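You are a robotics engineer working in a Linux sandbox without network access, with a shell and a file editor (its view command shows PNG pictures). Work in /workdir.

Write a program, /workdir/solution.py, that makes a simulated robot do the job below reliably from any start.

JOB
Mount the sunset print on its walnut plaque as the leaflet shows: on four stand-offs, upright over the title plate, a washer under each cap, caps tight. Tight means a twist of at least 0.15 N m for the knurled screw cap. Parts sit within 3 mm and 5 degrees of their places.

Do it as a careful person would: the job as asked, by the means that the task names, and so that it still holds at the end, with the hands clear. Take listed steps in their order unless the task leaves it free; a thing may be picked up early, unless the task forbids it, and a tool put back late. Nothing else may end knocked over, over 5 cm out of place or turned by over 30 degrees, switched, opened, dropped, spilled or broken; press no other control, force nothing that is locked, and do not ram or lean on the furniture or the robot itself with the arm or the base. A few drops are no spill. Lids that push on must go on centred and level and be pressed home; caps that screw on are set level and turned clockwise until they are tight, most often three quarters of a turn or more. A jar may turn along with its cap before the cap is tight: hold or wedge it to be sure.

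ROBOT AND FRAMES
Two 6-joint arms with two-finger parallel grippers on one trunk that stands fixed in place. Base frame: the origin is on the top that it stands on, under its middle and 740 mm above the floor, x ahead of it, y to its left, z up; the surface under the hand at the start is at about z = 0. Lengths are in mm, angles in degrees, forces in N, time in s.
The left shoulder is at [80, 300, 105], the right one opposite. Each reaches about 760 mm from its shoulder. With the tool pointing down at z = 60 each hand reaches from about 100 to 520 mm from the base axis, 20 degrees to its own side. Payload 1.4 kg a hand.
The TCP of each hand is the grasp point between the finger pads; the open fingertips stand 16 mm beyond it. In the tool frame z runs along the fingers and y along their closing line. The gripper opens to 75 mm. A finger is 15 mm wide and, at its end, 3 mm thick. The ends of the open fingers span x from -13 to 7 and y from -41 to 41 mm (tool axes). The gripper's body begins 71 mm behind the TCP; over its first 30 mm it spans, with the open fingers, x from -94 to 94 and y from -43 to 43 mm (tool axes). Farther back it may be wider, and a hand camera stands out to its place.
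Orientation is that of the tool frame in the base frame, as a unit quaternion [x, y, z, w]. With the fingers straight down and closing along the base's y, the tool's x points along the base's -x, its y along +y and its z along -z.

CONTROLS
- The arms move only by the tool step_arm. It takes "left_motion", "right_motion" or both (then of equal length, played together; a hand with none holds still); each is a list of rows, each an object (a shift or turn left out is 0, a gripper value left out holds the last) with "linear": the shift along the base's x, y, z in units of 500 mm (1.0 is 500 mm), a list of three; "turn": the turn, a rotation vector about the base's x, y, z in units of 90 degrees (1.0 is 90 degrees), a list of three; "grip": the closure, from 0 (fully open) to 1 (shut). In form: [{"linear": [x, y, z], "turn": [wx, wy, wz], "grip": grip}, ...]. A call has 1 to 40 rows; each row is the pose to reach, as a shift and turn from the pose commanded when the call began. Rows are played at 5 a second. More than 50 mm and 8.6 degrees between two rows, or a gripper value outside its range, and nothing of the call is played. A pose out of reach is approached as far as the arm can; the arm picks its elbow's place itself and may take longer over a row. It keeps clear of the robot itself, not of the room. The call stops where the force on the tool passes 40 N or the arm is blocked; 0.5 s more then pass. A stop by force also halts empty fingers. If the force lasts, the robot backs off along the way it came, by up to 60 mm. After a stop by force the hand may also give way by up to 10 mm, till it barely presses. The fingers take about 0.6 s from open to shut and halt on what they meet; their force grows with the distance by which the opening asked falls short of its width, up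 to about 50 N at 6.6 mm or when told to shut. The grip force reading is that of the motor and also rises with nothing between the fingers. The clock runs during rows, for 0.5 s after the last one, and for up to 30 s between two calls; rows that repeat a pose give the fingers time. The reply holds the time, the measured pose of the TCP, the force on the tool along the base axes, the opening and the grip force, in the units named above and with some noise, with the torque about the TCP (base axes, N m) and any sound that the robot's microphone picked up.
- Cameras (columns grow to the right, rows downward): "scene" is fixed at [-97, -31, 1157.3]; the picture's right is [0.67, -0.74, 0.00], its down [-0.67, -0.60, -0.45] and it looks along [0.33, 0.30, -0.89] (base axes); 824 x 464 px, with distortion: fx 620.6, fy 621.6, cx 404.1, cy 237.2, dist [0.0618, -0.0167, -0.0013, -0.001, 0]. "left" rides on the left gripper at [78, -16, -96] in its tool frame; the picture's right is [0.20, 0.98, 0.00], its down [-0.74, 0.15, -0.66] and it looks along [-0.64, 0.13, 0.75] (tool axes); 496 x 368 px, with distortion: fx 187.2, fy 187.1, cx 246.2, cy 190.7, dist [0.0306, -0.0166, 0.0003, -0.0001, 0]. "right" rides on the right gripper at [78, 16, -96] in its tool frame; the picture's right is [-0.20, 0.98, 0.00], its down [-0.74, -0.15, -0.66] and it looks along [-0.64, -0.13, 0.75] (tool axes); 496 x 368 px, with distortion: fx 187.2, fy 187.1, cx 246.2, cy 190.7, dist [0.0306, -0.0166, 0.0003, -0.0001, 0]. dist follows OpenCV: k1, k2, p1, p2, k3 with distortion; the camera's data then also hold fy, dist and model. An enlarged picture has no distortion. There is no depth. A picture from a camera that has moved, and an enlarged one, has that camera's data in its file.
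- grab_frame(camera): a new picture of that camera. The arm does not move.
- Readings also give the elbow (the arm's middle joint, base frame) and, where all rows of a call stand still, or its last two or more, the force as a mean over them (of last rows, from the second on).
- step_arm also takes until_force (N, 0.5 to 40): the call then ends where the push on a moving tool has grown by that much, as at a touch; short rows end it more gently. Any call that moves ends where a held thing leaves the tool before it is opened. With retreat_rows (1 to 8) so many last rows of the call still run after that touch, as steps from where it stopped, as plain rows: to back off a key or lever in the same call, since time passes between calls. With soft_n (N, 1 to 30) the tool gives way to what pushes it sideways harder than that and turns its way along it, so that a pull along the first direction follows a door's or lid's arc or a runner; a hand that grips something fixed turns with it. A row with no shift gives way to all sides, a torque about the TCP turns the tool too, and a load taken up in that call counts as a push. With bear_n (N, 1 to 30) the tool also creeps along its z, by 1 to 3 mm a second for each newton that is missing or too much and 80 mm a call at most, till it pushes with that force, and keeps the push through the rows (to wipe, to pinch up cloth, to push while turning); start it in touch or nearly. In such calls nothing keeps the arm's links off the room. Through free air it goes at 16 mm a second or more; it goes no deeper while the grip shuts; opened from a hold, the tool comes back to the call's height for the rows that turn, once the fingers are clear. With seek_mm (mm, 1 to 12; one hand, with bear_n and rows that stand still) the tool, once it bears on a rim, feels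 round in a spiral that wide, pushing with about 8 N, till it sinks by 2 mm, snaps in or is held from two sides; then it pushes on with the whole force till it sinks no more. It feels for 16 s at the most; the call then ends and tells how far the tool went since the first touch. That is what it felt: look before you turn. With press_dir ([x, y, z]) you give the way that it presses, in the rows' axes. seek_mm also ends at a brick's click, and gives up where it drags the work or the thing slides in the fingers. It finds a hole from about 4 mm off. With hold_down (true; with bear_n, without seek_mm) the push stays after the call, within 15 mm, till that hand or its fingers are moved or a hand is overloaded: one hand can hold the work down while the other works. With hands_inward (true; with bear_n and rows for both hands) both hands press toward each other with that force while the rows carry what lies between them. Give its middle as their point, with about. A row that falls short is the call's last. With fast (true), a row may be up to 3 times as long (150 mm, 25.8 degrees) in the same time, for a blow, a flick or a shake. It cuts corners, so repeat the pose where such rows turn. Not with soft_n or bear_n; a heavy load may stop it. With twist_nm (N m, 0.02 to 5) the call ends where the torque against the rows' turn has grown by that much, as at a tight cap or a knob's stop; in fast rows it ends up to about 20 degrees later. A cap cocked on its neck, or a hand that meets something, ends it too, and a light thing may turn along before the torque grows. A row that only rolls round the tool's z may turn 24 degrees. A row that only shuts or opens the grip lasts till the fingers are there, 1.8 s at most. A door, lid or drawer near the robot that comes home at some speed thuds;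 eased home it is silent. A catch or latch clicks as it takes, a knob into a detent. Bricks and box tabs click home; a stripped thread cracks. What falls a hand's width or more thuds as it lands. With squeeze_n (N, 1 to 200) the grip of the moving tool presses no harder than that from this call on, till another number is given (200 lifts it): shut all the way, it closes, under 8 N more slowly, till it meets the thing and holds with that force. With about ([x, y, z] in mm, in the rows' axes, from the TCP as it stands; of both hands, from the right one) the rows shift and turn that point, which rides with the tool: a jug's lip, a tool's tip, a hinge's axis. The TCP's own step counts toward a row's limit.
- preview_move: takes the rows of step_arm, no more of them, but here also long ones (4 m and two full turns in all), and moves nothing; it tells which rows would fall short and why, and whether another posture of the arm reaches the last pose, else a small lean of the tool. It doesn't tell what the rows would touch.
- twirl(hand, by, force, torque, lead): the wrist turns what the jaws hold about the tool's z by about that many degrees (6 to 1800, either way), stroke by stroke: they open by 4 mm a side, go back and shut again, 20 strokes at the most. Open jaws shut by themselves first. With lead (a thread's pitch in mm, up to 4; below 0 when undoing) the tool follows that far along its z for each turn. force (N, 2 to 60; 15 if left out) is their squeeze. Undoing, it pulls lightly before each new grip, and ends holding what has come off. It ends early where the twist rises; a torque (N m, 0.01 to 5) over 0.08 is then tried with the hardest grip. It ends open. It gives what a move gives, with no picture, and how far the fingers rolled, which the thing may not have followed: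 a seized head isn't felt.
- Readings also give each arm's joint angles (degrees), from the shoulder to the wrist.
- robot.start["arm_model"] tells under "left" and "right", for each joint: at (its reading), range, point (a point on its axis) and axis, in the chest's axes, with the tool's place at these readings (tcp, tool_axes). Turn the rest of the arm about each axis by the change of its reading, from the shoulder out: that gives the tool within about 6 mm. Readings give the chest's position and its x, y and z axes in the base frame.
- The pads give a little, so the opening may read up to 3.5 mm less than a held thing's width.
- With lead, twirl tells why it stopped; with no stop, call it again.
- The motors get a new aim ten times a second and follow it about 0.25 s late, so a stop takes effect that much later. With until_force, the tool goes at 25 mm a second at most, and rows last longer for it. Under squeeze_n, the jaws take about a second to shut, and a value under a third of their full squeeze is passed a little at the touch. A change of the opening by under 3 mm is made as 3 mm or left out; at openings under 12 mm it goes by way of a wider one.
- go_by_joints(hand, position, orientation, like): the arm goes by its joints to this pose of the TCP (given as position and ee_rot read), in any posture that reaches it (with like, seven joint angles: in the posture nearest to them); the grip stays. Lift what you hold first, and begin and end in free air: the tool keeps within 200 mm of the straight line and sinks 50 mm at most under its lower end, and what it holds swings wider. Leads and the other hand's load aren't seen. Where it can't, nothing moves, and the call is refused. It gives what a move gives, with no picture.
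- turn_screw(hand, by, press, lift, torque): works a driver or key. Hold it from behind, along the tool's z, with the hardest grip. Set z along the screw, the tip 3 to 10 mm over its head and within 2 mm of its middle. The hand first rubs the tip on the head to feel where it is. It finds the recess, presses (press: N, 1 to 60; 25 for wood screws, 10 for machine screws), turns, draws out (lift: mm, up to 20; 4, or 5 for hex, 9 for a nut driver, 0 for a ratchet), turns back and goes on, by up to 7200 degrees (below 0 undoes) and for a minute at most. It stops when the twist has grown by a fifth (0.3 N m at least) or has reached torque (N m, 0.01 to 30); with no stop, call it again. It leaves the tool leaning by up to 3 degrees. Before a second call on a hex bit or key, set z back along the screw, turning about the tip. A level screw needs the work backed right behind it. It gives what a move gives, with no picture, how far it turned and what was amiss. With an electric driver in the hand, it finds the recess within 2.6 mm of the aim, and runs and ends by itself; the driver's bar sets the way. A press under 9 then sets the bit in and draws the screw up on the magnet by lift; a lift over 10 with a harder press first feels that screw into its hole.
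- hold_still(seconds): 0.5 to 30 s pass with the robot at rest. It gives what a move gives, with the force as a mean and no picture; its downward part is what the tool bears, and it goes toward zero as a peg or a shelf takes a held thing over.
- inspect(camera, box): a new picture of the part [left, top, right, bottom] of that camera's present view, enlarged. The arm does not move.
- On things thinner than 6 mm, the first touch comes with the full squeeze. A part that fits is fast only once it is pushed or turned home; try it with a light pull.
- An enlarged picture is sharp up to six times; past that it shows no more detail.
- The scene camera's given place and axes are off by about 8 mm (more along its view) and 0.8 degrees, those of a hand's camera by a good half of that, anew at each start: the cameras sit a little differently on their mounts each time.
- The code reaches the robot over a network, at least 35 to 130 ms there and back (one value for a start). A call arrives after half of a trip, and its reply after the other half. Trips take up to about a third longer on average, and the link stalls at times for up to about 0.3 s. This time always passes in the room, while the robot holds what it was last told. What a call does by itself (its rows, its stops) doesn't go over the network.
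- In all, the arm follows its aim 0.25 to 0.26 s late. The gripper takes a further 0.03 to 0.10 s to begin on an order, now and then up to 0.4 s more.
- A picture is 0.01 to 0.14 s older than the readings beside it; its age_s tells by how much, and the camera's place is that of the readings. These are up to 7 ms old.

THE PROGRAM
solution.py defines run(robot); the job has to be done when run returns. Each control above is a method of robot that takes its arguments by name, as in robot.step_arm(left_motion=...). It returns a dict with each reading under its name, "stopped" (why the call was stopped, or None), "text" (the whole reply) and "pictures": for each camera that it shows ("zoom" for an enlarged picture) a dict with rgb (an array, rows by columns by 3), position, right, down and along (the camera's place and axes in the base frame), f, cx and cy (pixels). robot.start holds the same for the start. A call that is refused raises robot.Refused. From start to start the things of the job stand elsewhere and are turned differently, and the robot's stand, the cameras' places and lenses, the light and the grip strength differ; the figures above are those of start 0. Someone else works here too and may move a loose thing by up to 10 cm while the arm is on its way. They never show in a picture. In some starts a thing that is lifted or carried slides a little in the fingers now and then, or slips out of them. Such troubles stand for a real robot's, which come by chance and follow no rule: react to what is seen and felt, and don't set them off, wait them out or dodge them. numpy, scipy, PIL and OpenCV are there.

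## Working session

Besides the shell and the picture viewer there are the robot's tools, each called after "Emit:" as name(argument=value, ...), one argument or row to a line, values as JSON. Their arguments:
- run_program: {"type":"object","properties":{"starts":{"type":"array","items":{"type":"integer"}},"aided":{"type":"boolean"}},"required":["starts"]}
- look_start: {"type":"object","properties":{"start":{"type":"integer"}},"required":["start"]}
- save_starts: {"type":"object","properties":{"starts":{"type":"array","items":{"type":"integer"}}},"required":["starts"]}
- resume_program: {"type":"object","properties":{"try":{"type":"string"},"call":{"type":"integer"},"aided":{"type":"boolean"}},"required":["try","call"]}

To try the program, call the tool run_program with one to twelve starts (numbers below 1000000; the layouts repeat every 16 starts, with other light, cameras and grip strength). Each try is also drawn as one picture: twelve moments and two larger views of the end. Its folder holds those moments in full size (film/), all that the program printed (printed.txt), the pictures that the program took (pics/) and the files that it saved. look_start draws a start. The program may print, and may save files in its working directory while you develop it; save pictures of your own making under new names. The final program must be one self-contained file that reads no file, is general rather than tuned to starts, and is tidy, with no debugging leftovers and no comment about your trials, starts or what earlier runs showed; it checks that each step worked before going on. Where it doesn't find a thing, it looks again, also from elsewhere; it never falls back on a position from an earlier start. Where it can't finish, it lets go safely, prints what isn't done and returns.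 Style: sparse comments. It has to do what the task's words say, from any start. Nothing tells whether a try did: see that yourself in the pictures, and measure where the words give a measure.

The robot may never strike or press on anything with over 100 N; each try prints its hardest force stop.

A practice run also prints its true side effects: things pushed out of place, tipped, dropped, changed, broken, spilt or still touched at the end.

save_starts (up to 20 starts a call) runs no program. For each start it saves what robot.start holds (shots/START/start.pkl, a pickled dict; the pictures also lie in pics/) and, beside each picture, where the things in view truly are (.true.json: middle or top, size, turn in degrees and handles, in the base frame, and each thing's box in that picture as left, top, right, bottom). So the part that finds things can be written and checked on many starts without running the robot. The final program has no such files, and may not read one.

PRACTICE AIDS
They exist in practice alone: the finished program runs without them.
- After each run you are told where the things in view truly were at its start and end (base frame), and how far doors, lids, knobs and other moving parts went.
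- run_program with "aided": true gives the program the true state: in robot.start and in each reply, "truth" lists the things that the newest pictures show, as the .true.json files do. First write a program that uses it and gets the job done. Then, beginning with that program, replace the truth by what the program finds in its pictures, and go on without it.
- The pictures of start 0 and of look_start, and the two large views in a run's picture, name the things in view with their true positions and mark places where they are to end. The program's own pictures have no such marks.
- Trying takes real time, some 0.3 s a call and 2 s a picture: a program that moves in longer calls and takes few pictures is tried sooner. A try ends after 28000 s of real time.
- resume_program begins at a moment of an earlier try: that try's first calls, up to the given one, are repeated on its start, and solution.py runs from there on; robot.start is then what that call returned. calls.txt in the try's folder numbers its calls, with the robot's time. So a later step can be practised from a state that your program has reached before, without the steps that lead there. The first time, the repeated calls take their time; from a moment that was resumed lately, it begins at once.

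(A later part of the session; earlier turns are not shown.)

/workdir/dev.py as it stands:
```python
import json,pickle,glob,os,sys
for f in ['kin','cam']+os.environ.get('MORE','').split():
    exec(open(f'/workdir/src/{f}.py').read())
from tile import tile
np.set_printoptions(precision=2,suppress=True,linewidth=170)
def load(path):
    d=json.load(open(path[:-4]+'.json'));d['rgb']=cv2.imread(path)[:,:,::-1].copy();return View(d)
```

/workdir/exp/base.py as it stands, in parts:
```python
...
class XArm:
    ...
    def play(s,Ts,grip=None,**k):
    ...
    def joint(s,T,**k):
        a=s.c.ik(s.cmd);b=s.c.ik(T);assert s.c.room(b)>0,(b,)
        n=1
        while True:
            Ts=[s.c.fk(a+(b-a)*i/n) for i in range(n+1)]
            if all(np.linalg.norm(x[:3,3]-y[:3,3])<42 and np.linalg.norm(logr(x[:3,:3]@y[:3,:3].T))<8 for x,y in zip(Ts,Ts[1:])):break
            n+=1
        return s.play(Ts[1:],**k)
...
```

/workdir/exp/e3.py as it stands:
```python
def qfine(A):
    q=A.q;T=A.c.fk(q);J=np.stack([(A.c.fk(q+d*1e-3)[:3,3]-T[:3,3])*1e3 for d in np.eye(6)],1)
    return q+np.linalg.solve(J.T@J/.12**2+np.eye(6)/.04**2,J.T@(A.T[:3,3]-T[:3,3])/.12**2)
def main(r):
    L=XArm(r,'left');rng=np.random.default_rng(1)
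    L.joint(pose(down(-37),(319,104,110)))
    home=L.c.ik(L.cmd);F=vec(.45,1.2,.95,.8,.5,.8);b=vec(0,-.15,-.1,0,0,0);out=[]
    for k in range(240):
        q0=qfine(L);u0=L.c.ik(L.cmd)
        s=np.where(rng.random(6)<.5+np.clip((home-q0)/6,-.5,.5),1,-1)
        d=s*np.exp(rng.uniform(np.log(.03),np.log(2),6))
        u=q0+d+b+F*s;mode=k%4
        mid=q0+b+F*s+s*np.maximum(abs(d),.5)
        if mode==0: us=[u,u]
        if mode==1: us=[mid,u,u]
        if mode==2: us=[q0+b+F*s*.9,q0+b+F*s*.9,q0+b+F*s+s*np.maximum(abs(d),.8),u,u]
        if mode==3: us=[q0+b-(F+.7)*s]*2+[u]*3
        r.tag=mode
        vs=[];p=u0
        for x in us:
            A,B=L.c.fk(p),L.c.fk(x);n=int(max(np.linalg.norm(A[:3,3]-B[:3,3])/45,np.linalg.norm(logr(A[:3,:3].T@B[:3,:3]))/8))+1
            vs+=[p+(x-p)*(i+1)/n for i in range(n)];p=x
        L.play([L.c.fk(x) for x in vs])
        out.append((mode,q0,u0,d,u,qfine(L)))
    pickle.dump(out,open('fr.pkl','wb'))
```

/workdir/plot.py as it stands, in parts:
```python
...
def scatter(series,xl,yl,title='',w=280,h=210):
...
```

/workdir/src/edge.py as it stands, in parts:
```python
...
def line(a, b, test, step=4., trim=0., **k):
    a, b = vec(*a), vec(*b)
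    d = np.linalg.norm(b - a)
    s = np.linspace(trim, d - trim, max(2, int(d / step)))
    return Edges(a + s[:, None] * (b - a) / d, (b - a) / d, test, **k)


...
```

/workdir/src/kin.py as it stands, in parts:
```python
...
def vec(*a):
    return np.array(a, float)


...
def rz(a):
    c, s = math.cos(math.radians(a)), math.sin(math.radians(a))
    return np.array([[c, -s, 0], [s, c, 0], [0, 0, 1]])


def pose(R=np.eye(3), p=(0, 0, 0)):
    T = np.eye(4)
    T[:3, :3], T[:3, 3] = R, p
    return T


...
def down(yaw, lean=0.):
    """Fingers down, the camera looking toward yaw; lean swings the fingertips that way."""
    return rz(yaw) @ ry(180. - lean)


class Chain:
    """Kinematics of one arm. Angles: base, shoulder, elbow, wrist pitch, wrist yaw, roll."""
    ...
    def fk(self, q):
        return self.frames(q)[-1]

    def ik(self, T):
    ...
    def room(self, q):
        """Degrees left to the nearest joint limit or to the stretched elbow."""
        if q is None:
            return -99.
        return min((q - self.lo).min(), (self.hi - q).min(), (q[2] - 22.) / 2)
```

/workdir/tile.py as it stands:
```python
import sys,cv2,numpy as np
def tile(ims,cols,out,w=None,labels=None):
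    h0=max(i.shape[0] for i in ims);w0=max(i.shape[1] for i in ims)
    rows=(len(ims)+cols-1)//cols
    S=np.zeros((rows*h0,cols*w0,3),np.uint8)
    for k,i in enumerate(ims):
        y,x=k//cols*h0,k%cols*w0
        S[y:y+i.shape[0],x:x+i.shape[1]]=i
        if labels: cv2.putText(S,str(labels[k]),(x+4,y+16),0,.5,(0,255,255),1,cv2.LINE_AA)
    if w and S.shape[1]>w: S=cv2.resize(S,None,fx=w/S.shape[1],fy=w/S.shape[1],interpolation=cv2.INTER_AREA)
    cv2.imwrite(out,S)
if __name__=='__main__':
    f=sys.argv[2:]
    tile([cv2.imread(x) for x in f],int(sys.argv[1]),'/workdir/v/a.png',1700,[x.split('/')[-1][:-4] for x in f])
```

View /workdir/v/a.png

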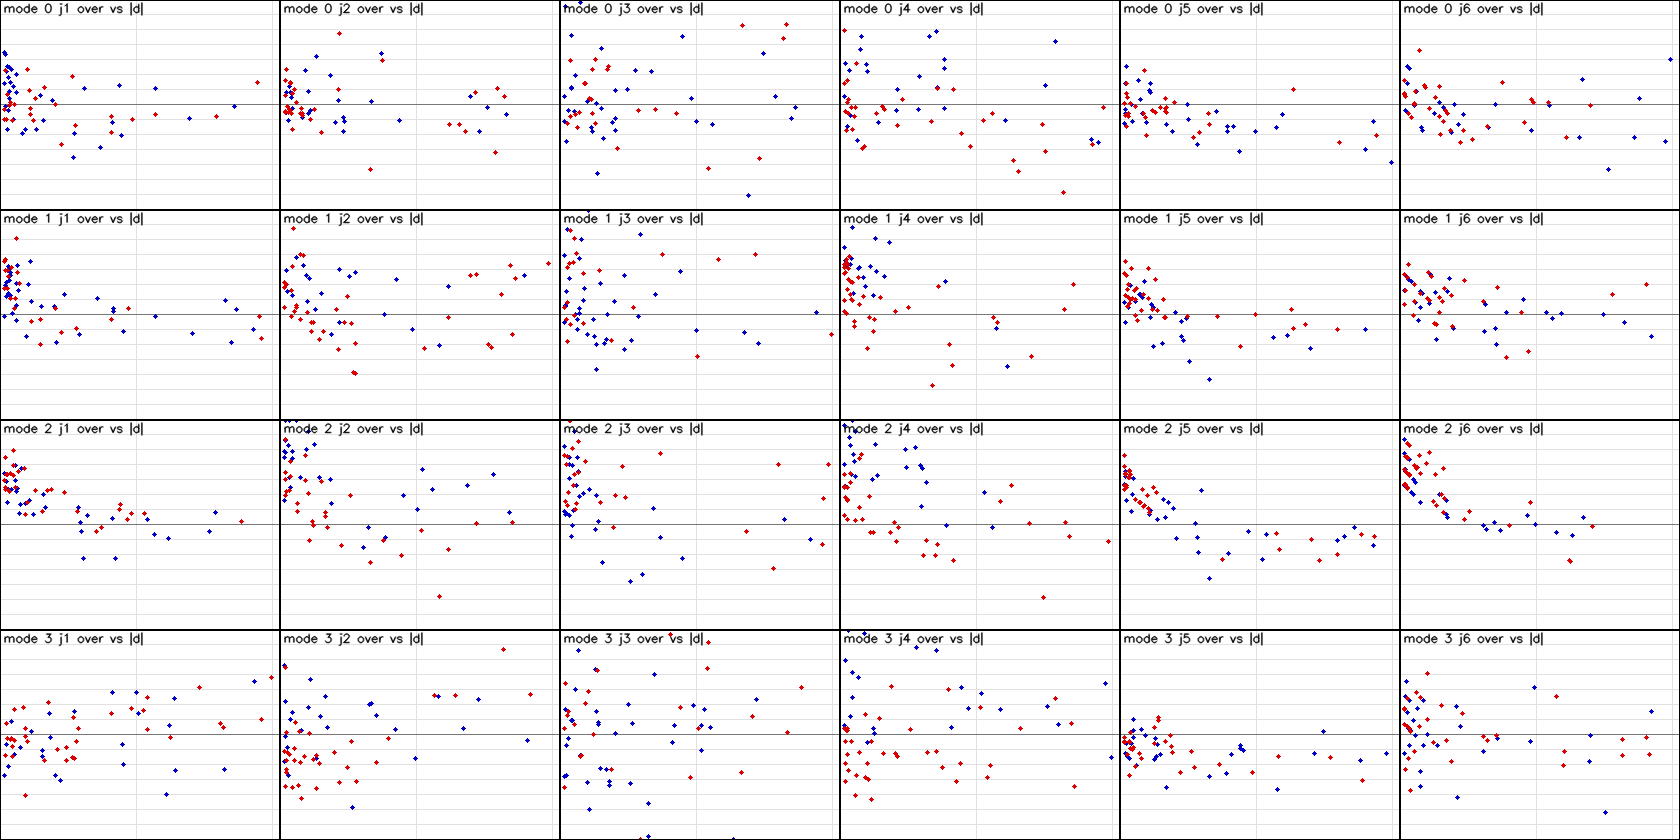

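```bash
cd /workdir; cat > t.py <<'E'
exec(open('/workdir/dev.py').read());from plot import scatter
o=pickle.load(open('runs/008_start13/fr.pkl','rb'));ims=[]
m=np.array([e[0] for e in o]);q0,u0,d,u,q=[np.array([e[i] for e in o]) for i in range(1,6)]
lag=u-q;mv=q-q0
for j in range(6):
    k=(abs(d[:,j])>.4)|(m==3);s=d[:,j]>0
    ims.append(scatter([(q[x,j],abs(lag[x,j])) for x in (k&s,k&~s)],(q[:,j].min(),q[:,j].max()),(-.1,2),f'j{j+1} lag vs q'))
for j in range(6):
    k=(abs(d[:,j])>.4)|(m==3);s=d[:,j]>0
    ims.append(scatter([(np.where(x)[0],abs(lag[x,j])) for x in (k&s,k&~s)],(0,240),(-.1,2),f'j{j+1} lag vs t'))
    A=np.c_[np.sign(d[k]),d[k],np.ones(k.sum())];x=np.linalg.lstsq(A,lag[k,j],rcond=None)[0]
    print(j,x,(A@x-lag[k,j]).std())
    A=np.c_[np.sign(d[k]),(u-u0)[k],np.ones(k.sum())];x=np.linalg.lstsq(A,lag[k,j],rcond=None)[0]
    print(j,x,(A@x-lag[k,j]).std())
tile(ims,6,'v/a.png')
E
python3 t.py
```

```text
0 [ 0.53 -0.02 -0.   -0.01 -0.01  0.01 -0.08  0.03  0.03  0.01 -0.01  0.01  0.03] 0.14502236352054804
0 [ 0.59  0.02  0.01 -0.03 -0.03  0.02 -0.09 -0.01 -0.    0.02  0.   -0.01  0.02] 0.1373149356498264
1 [-0.    1.26 -0.   -0.01  0.01 -0.02 -0.01 -0.09 -0.01  0.04  0.    0.03 -0.21] 0.20844457530497237
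1 [-0.06  1.26 -0.01  0.01  0.03 -0.04  0.05 -0.03  0.    0.01 -0.02  0.03 -0.2 ] 0.2084657132060492
2 [-0.02  0.02  0.96 -0.07  0.    0.05  0.02 -0.15 -0.06  0.04  0.01  0.   -0.05] 0.26901546565984374
2 [ 0.03 -0.01  0.95 -0.14  0.01  0.11 -0.04 -0.02 -0.04  0.07 -0.   -0.05 -0.07] 0.26362747063163394
3 [-0.   -0.02 -0.05  0.7   0.05  0.05 -0.02  0.04  0.08  0.06 -0.03 -0.06 -0.15] 0.2010267379339662
3 [ 0.01 -0.02 -0.08  0.73  0.11  0.01 -0.03  0.01  0.05  0.01 -0.08  0.02 -0.14] 0.19960765557011786
4 [-0.01 -0.02 -0.01 -0.02  0.59 -0.01 -0.01  0.01  0.01 -0.    0.04 -0.01  0.01] 0.10353951971173428
4 [-0.01 -0.03 -0.02 -0.03  0.62 -0.02 -0.01  0.    0.01  0.01  0.    0.    0.  ] 0.10548802172987817
5 [ 0.01  0.01 -0.02 -0.02 -0.03  0.78 -0.01 -0.01  0.01  0.01 -0.02  0.05  0.01] 0.1607409152011341
5 [ 0.04 -0.03 -0.   -0.03 -0.04  0.77 -0.04  0.01 -0.01  0.01  0.01  0.03 -0.01] 0.15922168359163902
```

View /workdir/v/a.png

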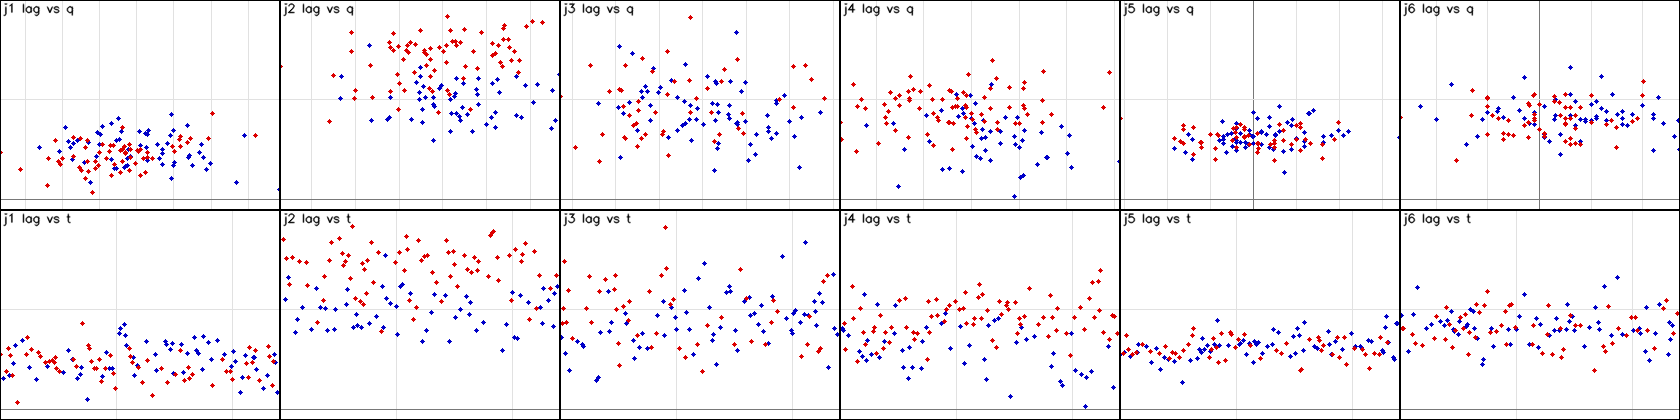

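```bash
cd /workdir; python3 - <<'E'
s=open('exp/e3.py').read()
s=s[:s.index('def main')]+'''def main(r):
    L=XArm(r,'left');out=[]
    L.joint(pose(down(-37),(319,104,110)))
    F=vec(.45,1.2,.95,.8,.5,.8);b=vec(0,-.2,-.05,-.15,0,0)
    for j in range(5):
        q0=qfine(L);u=q0+b;L.joint(L.c.fk(u));L.play([L.cmd]*3);e=np.eye(6)[j]
        for sg,n in ((1,26),(-1,14)):
            u[j]=qfine(L)[j]+b[j]+sg*(F[j]-.3)
            L.play([L.cmd]+[L.c.fk(L.c.ik(L.cmd)+(u-L.c.ik(L.cmd))*k/3) for k in (1,2,3)])
            for k in range(n):
                u=u+e*.06*sg;L.play([L.c.fk(u)]);out.append((j,u,qfine(L),L.T[:3,3].copy(),L.q))
    pickle.dump(out,open('fr.pkl','wb'))
'''
open('exp/e4.py','w').write(s)
E
cat src/kin.py src/cam.py exp/base.py exp/e4.py > solution.py
cat > t.py <<'E'
exec(open('/workdir/dev.py').read());from plot import scatter
o=pickle.load(open(sorted(glob.glob('runs/*'))[-1]+'/fr.pkl','rb'));ims=[]
for j in range(5):
    x=[e for e in o if e[0]==j];u=np.array([e[1] for e in x]);q=np.array([e[2] for e in x]);p=np.array([e[3] for e in x])
    ims.append(scatter([(np.arange(40),q[:,k]-q[0,k]) for k in range(6)],(0,40),(-.3,1.5),f'j{j+1}',340,260))
    print(j,(np.linalg.norm(np.diff(p,axis=0),axis=1)*10).round().astype(int))
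    print('  ',((u-q)[:,j]*100).round().astype(int))
tile(ims,5,'v/a.png')
E
```

```text
(no output)
```

Emit:
run_program(
  starts=[13],
)

```text
start 13: the program ran to its end; ended at 178 s after 221 calls; force stops 0; side effects: none; picture: runs/009_start13/film.png
truly, at the start (base frame, mm): walnut plaque middle [319.0, 104.0, 25.0], turned -87.0 degrees; sunset metal print middle [340.0, 356.0, 41.0], turned -97.0 degrees; stand-off barrel middle [493.0, 18.0, 10.0], turned -90.0 degrees; nylon washer middle [265.0, -112.0, 19.0], turned -180.0 degrees; stand-off barrel middle [452.0, 90.0, 10.0], turned -118.0 degrees; nylon washer middle [265.0, -164.0, 19.0], turned -180.0 degrees; stand-off barrel middle [455.0, -68.0, 10.0], turned 161.0 degrees; nylon washer middle [265.0, -216.0, 19.0], turned -180.0 degrees; stand-off barrel middle [80.0, -120.0, 10.0], turned -173.0 degrees; nylon washer middle [265.0, -268.0, 19.0], turned -180.0 degrees; knurled screw cap middle [366.0, -203.0, 14.0], turned 12.0 degrees; knurled screw cap middle [156.0, 130.0, 6.0], turned 43.0 degrees; knurled screw cap middle [460.0, -135.0, 6.0], turned -139.0 degrees; knurled screw cap middle [323.0, -326.0, 6.0], turned 83.0 degrees; hardware board middle [323.0, -190.0, 10.0], turned -90.0 degrees; window frame middle [463.0, -510.0, 14.0], turned -92.0 degrees
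truly, at the end (base frame, mm): walnut plaque middle [319.0, 104.0, 25.0], turned -87.0 degrees; sunset metal print middle [340.0, 356.0, 41.0], turned -97.0 degrees; stand-off barrel middle [493.0, 18.0, 10.0], turned -90.0 degrees; nylon washer middle [265.0, -112.0, 19.0], turned -180.0 degrees; stand-off barrel middle [452.0, 90.0, 10.0], turned -118.0 degrees; nylon washer middle [265.0, -164.0, 19.0], turned -180.0 degrees; stand-off barrel middle [455.0, -68.0, 10.0], turned 161.0 degrees; nylon washer middle [265.0, -216.0, 19.0], turned -180.0 degrees; stand-off barrel middle [80.0, -120.0, 10.0], turned -173.0 degrees; nylon washer middle [265.0, -268.0, 19.0], turned -180.0 degrees; knurled screw cap middle [366.0, -203.0, 14.0], turned 12.0 degrees; knurled screw cap middle [156.0, 130.0, 6.0], turned 43.0 degrees; knurled screw cap middle [460.0, -135.0, 6.0], turned -139.0 degrees; knurled screw cap middle [323.0, -326.0, 6.0], turned 83.0 degrees; hardware board middle [323.0, -190.0, 10.0], turned -90.0 degrees; window frame middle [463.0, -510.0, 14.0], turned -92.0 degrees
```

```bash
cd /workdir; python3 t.py
```

```text
0 [ 1  1  2  1  1  0  2  3  1  1  1 25  1  0  1  1  0 12  0  9  1  2  2  0  1  6  0  7  2  0  0  1  1  0  2  0  2  8  2]
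   [ 21  25  30  35  36  42  48  52  59  64  69  74  34  38  44  45  50  56  41  47  35  40  44  49  55 -15 -15 -21 -12 -16 -22 -24 -29 -33 -39 -44 -50 -53 -44 -48]
1 [ 0  0  1  1  7  6  1  5  0  0  0  1  0  1  0 14  1  1  4  0  3  1  0  1 34  1  0  1  1  4  0  3  1  0  2  2  1  1  1]
   [  71   77   83   88   95   76   79   84   89   95   94  100  105  111  116  122   99  107  113  108  114  121  126  132  137 -110 -103 -109 -114 -122 -120 -126 -131
 -136 -142 -147 -157 -162 -167 -172]
2 [ 0  0  1  1  1  0 18  3  4  1  1  1 19  3  1  1  1 17  2  1  0  2  0  6  1  5  2  1  2  3 22  1  2  1  1  4  1  6  4]
   [ 64  70  76  81  86  87  93  62  72  78  84  84  89  61  68  66  74  79  53  58  63  69  74  80  71 -70 -64 -65 -70 -74 -73 -40 -45 -49 -55 -60 -64 -69 -71 -76]
3 [ 1  0 13  1  3  1  1  1  2  2  0  4  8  8  2  9  0  0  6  1  0  1  0  5 13  9  1  1  0  1  0  3  1  5  0  3  0  1  3]
   [  39   45   51   17   22   21   26   33   40   54   50   56   61   45   34   38   23   29   35   25   25   31   42   48   37  -65  -60  -66  -71  -77  -81  -90  -94
  -99  -88  -94 -102 -108 -114 -117]
4 [6 1 0 0 1 1 0 1 6 3 9 0 0 5 0 1 1 0 1 4 1 1 2 3 1 0 0 5 0 1 1 6 1 4 1 0 4 1 0]
   [ 24  22  27  33  39  45  51  57  64  69  26  19  25  31  37  43  53  58  64  39  26  33  38  43  47 -20 -14 -20 -27 -33 -39 -45 -42 -49 -52 -59 -65 -69 -75 -81]
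```

View /workdir/v/a.png

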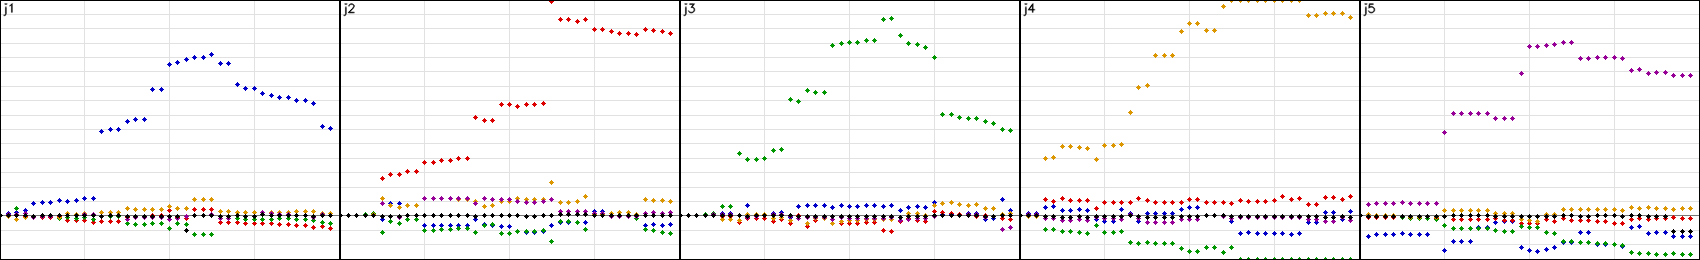

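```bash
cd /workdir
cat > exp/e5.py <<'E'
def main(r):
    for side,sg,azs in (('left',1,(65,35,5,-25,-55)),('right',-1,(55,25,-5,-35,-65))):
        A=XArm(r,side);home=A.cmd.copy()
        A.joint(pose(down(0),A.c.base+vec(280,0,45)))
        for k,a in enumerate(azs):
            rad=370 if a==65 else 330
            T=pose(down(a-90*sg,-25),A.c.base*[1,1,0]+rz(a)@vec(rad,0,165))
            r.tag=('survey',side,k)
            A.joint(T,grip=1 if k else 0)
            if k==0:
                r.tag=('open',side);r.inspect(camera=side,box=[150,110,350,258])
                A.line(A.cmd,grip=.5);A.line(A.cmd);r.tag=('half',side);r.inspect(camera=side,box=[150,110,350,258])
                A.line(A.cmd,grip=1);A.line(A.cmd);r.tag=('shut',side);r.inspect(camera=side,box=[150,110,350,258])
                r.tag=('survey',side,k)
            r.grab_frame(camera=side)
        r.tag=None
        A.joint(pose(down(40*sg),A.c.base+rz(40*sg)@vec(280,0,40)))
E
cat src/kin.py src/cam.py exp/base.py exp/e5.py > solution.py; python3 - <<'E'
exec(open('/workdir/dev.py').read())
d=pickle.load(open('shots/13/start.pkl','rb'));c=Chain('left',d['arm_model']['left'],105.)
for rad in (330,370):
  for z in (150,165,180):
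    q=c.ik(pose(down(-90,-25),(60+rad,300,z)));print(rad,z,q,c.room(q))
E
```

```text
330 150 [-18.46  19.12  84.44  84.84  23.63  69.78] 3.1587551145966017
330 165 [-18.46  19.24  80.87  88.29  23.63  69.78] -0.2913020057454787
330 180 [-18.46  19.58  76.99  91.83  23.63  69.78] -3.8328471132404616
370 150 [-16.58  28.06  71.72  87.8   23.89  71.81] 0.20182508726657034
370 165 [-16.58  28.46  67.7   91.42  23.89  71.81] -3.4209178547204147
370 180 [-16.58  29.14  63.21  95.23  23.89  71.81] -7.226463638909536
```

```bash
cd /workdir; ls; cat src/kin.py src/cam.py
```

```text
dev.py
err0.py
exp
kin_check.py
last.sh
pics
pl0.py
pl1.py
plot.py
runs
sheet.py
shots
solution.py
src
start0
t.py
tile.py
v
import math
import numpy as np
import cv2
from scipy.spatial.transform import Rotation as Rot
from scipy.optimize import least_squares
from scipy import ndimage

UP = np.array([0., 0., 1.])


def vec(*a):
    return np.array(a, float)


def unit(v):
    return v / np.linalg.norm(v, axis=-1, keepdims=True)


def wrap(a):
    return (a + 180.) % 360. - 180.


def rotv(v):
    return Rot.from_rotvec(np.radians(v)).as_matrix()


def logr(R):
    return np.degrees(Rot.from_matrix(R).as_rotvec())


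def rx(a):
    c, s = math.cos(math.radians(a)), math.sin(math.radians(a))
    return np.array([[1, 0, 0], [0, c, -s], [0, s, c]])


def ry(a):
    c, s = math.cos(math.radians(a)), math.sin(math.radians(a))
    return np.array([[c, 0, s], [0, 1, 0], [-s, 0, c]])


def rz(a):
    c, s = math.cos(math.radians(a)), math.sin(math.radians(a))
    return np.array([[c, -s, 0], [s, c, 0], [0, 0, 1]])


def pose(R=np.eye(3), p=(0, 0, 0)):
    T = np.eye(4)
    T[:3, :3], T[:3, 3] = R, p
    return T


def inv(T):
    return pose(T[:3, :3].T, -T[:3, :3].T @ T[:3, 3])


def app(T, P):
    return np.asarray(P, float) @ T[:3, :3].T + T[:3, 3]


def shifted(T, d):
    return pose(T[:3, :3], T[:3, 3] + d)


def heading(v):
    return math.degrees(math.atan2(v[1], v[0]))


def down(yaw, lean=0.):
    """Fingers down, the camera looking toward yaw; lean swings the fingertips that way."""
    return rz(yaw) @ ry(180. - lean)


class Chain:
    """Kinematics of one arm. Angles: base, shoulder, elbow, wrist pitch, wrist yaw, roll."""
    SHOULDER, UPPER, FORE, DROP, WRIST = 20., 264., 245., 60., 74.
    HAND = vec(-44., 0., -166.3)

    def __init__(self, side, model, chest_z):
        self.sign = 1. if side == 'right' else -1.
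        self.base = vec(*model['point'][0][:2], chest_z)
        lim = np.array([self.angles(r) for r in np.array(model['range']).T])
        self.lo, self.hi = lim.min(0), lim.max(0)

    def angles(self, j):
        return vec(self.sign * j[0], j[1], j[3], j[4], self.sign * (90. - j[5]), self.sign * j[6])

    def frames(self, q):
        R = rz(q[0])
        out = [pose(R, self.base)]
        for step, turn in (((self.SHOULDER, 0, 0), ry(q[1])), ((0, 0, self.UPPER), ry(q[2] - 90.)),
                           ((self.FORE, 0, self.DROP), ry(q[3])), ((self.WRIST, 0, 0), rz(q[4])),
                           ((0, 0, 0), rx(q[5]))):
            out.append(out[-1] @ pose(turn, step))
        return out + [out[-1] @ pose(ry(90.)) @ pose(p=-self.HAND)]

    def fk(self, q):
        return self.frames(q)[-1]

    def ik(self, T):
        w = app(T, self.HAND) - self.base
        a1 = heading(w)
        M = rz(-a1) @ T[:3, :3] @ ry(-90.)
        a5 = math.degrees(math.asin(np.clip(M[1, 0], -1, 1)))
        pitch = math.degrees(math.atan2(-M[2, 0], M[0, 0]))
        a6 = math.degrees(math.atan2(-M[1, 2], M[1, 1]))
        r = math.hypot(w[0], w[1]) - self.SHOULDER - self.WRIST * math.cos(math.radians(pitch))
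        h = w[2] + self.WRIST * math.sin(math.radians(pitch))
        d, fore = math.hypot(r, h), math.hypot(self.FORE, self.DROP)
        if not abs(self.UPPER - fore) + 1 < d < self.UPPER + fore - .01:
            return None
        a2 = math.degrees(math.atan2(r, h) - math.acos((self.UPPER ** 2 + d * d - fore ** 2) / (2 * self.UPPER * d)))
        bend = 180. - math.degrees(math.acos((self.UPPER ** 2 + fore ** 2 - d * d) / (2 * self.UPPER * fore)))
        a3 = bend + math.degrees(math.atan2(self.DROP, self.FORE))
        return vec(a1, a2, a3, wrap(pitch - a2 - a3 + 90.), a5, a6)

    def room(self, q):
        """Degrees left to the nearest joint limit or to the stretched elbow."""
        if q is None:
            return -99.
        return min((q - self.lo).min(), (self.hi - q).min(), (q[2] - 22.) / 2)


class View:
    """A picture with its camera. T takes camera coordinates to the base frame."""

    def __init__(self, pic):
        self.rgb = pic['rgb']
        self.img = self.rgb.astype(np.float32)
        self.hidden = None
        self.h, self.w = self.rgb.shape[:2]
        u, _, v = np.linalg.svd(np.c_[pic['right'], pic['down'], pic['along']])
        self.T = pose(u @ v, pic['position'])
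        self.f = vec(pic['f'], pic.get('fy', pic['f']))
        self.c = vec(pic['cx'], pic['cy'])
        self.dist = np.asarray(pic.get('dist', np.zeros(5)), float)

    def bend(self, n):
        k1, k2, p1, p2, k3 = self.dist
        x, y = n[..., 0], n[..., 1]
        r2 = np.minimum(x * x + y * y, 3.2)
        k = 1 + r2 * (k1 + r2 * (k2 + r2 * k3))
        return np.stack([x * k + 2 * p1 * x * y + p2 * (r2 + 2 * x * x),
                         y * k + p1 * (r2 + 2 * y * y) + 2 * p2 * x * y], -1)

    def pix(self, C):
        """Pixels of points given in camera coordinates."""
        n = C[..., :2] / np.maximum(C[..., 2:], 1.)
        return (self.bend(n) if self.dist.any() else n) * self.f + self.c

    def ray(self, px):
        d = (np.asarray(px, float) - self.c) / self.f
        n = d.copy()
        for _ in range(6 if self.dist.any() else 0):
            n += d - self.bend(n)
        return np.concatenate([n, np.ones_like(n[..., :1])], -1)

    def project(self, P):
        return self.pix(app(inv(self.T), P))

    def on_plane(self, px, z):
        d = self.ray(px) @ self.T[:3, :3].T
        return self.T[:3, 3] + d * ((z - self.T[2, 3]) / d[..., 2:])

    def inside(self, px, margin=0):
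        return (px[..., 0] >= margin) & (px[..., 0] <= self.w - 1 - margin) & \
               (px[..., 1] >= margin) & (px[..., 1] <= self.h - 1 - margin)
```

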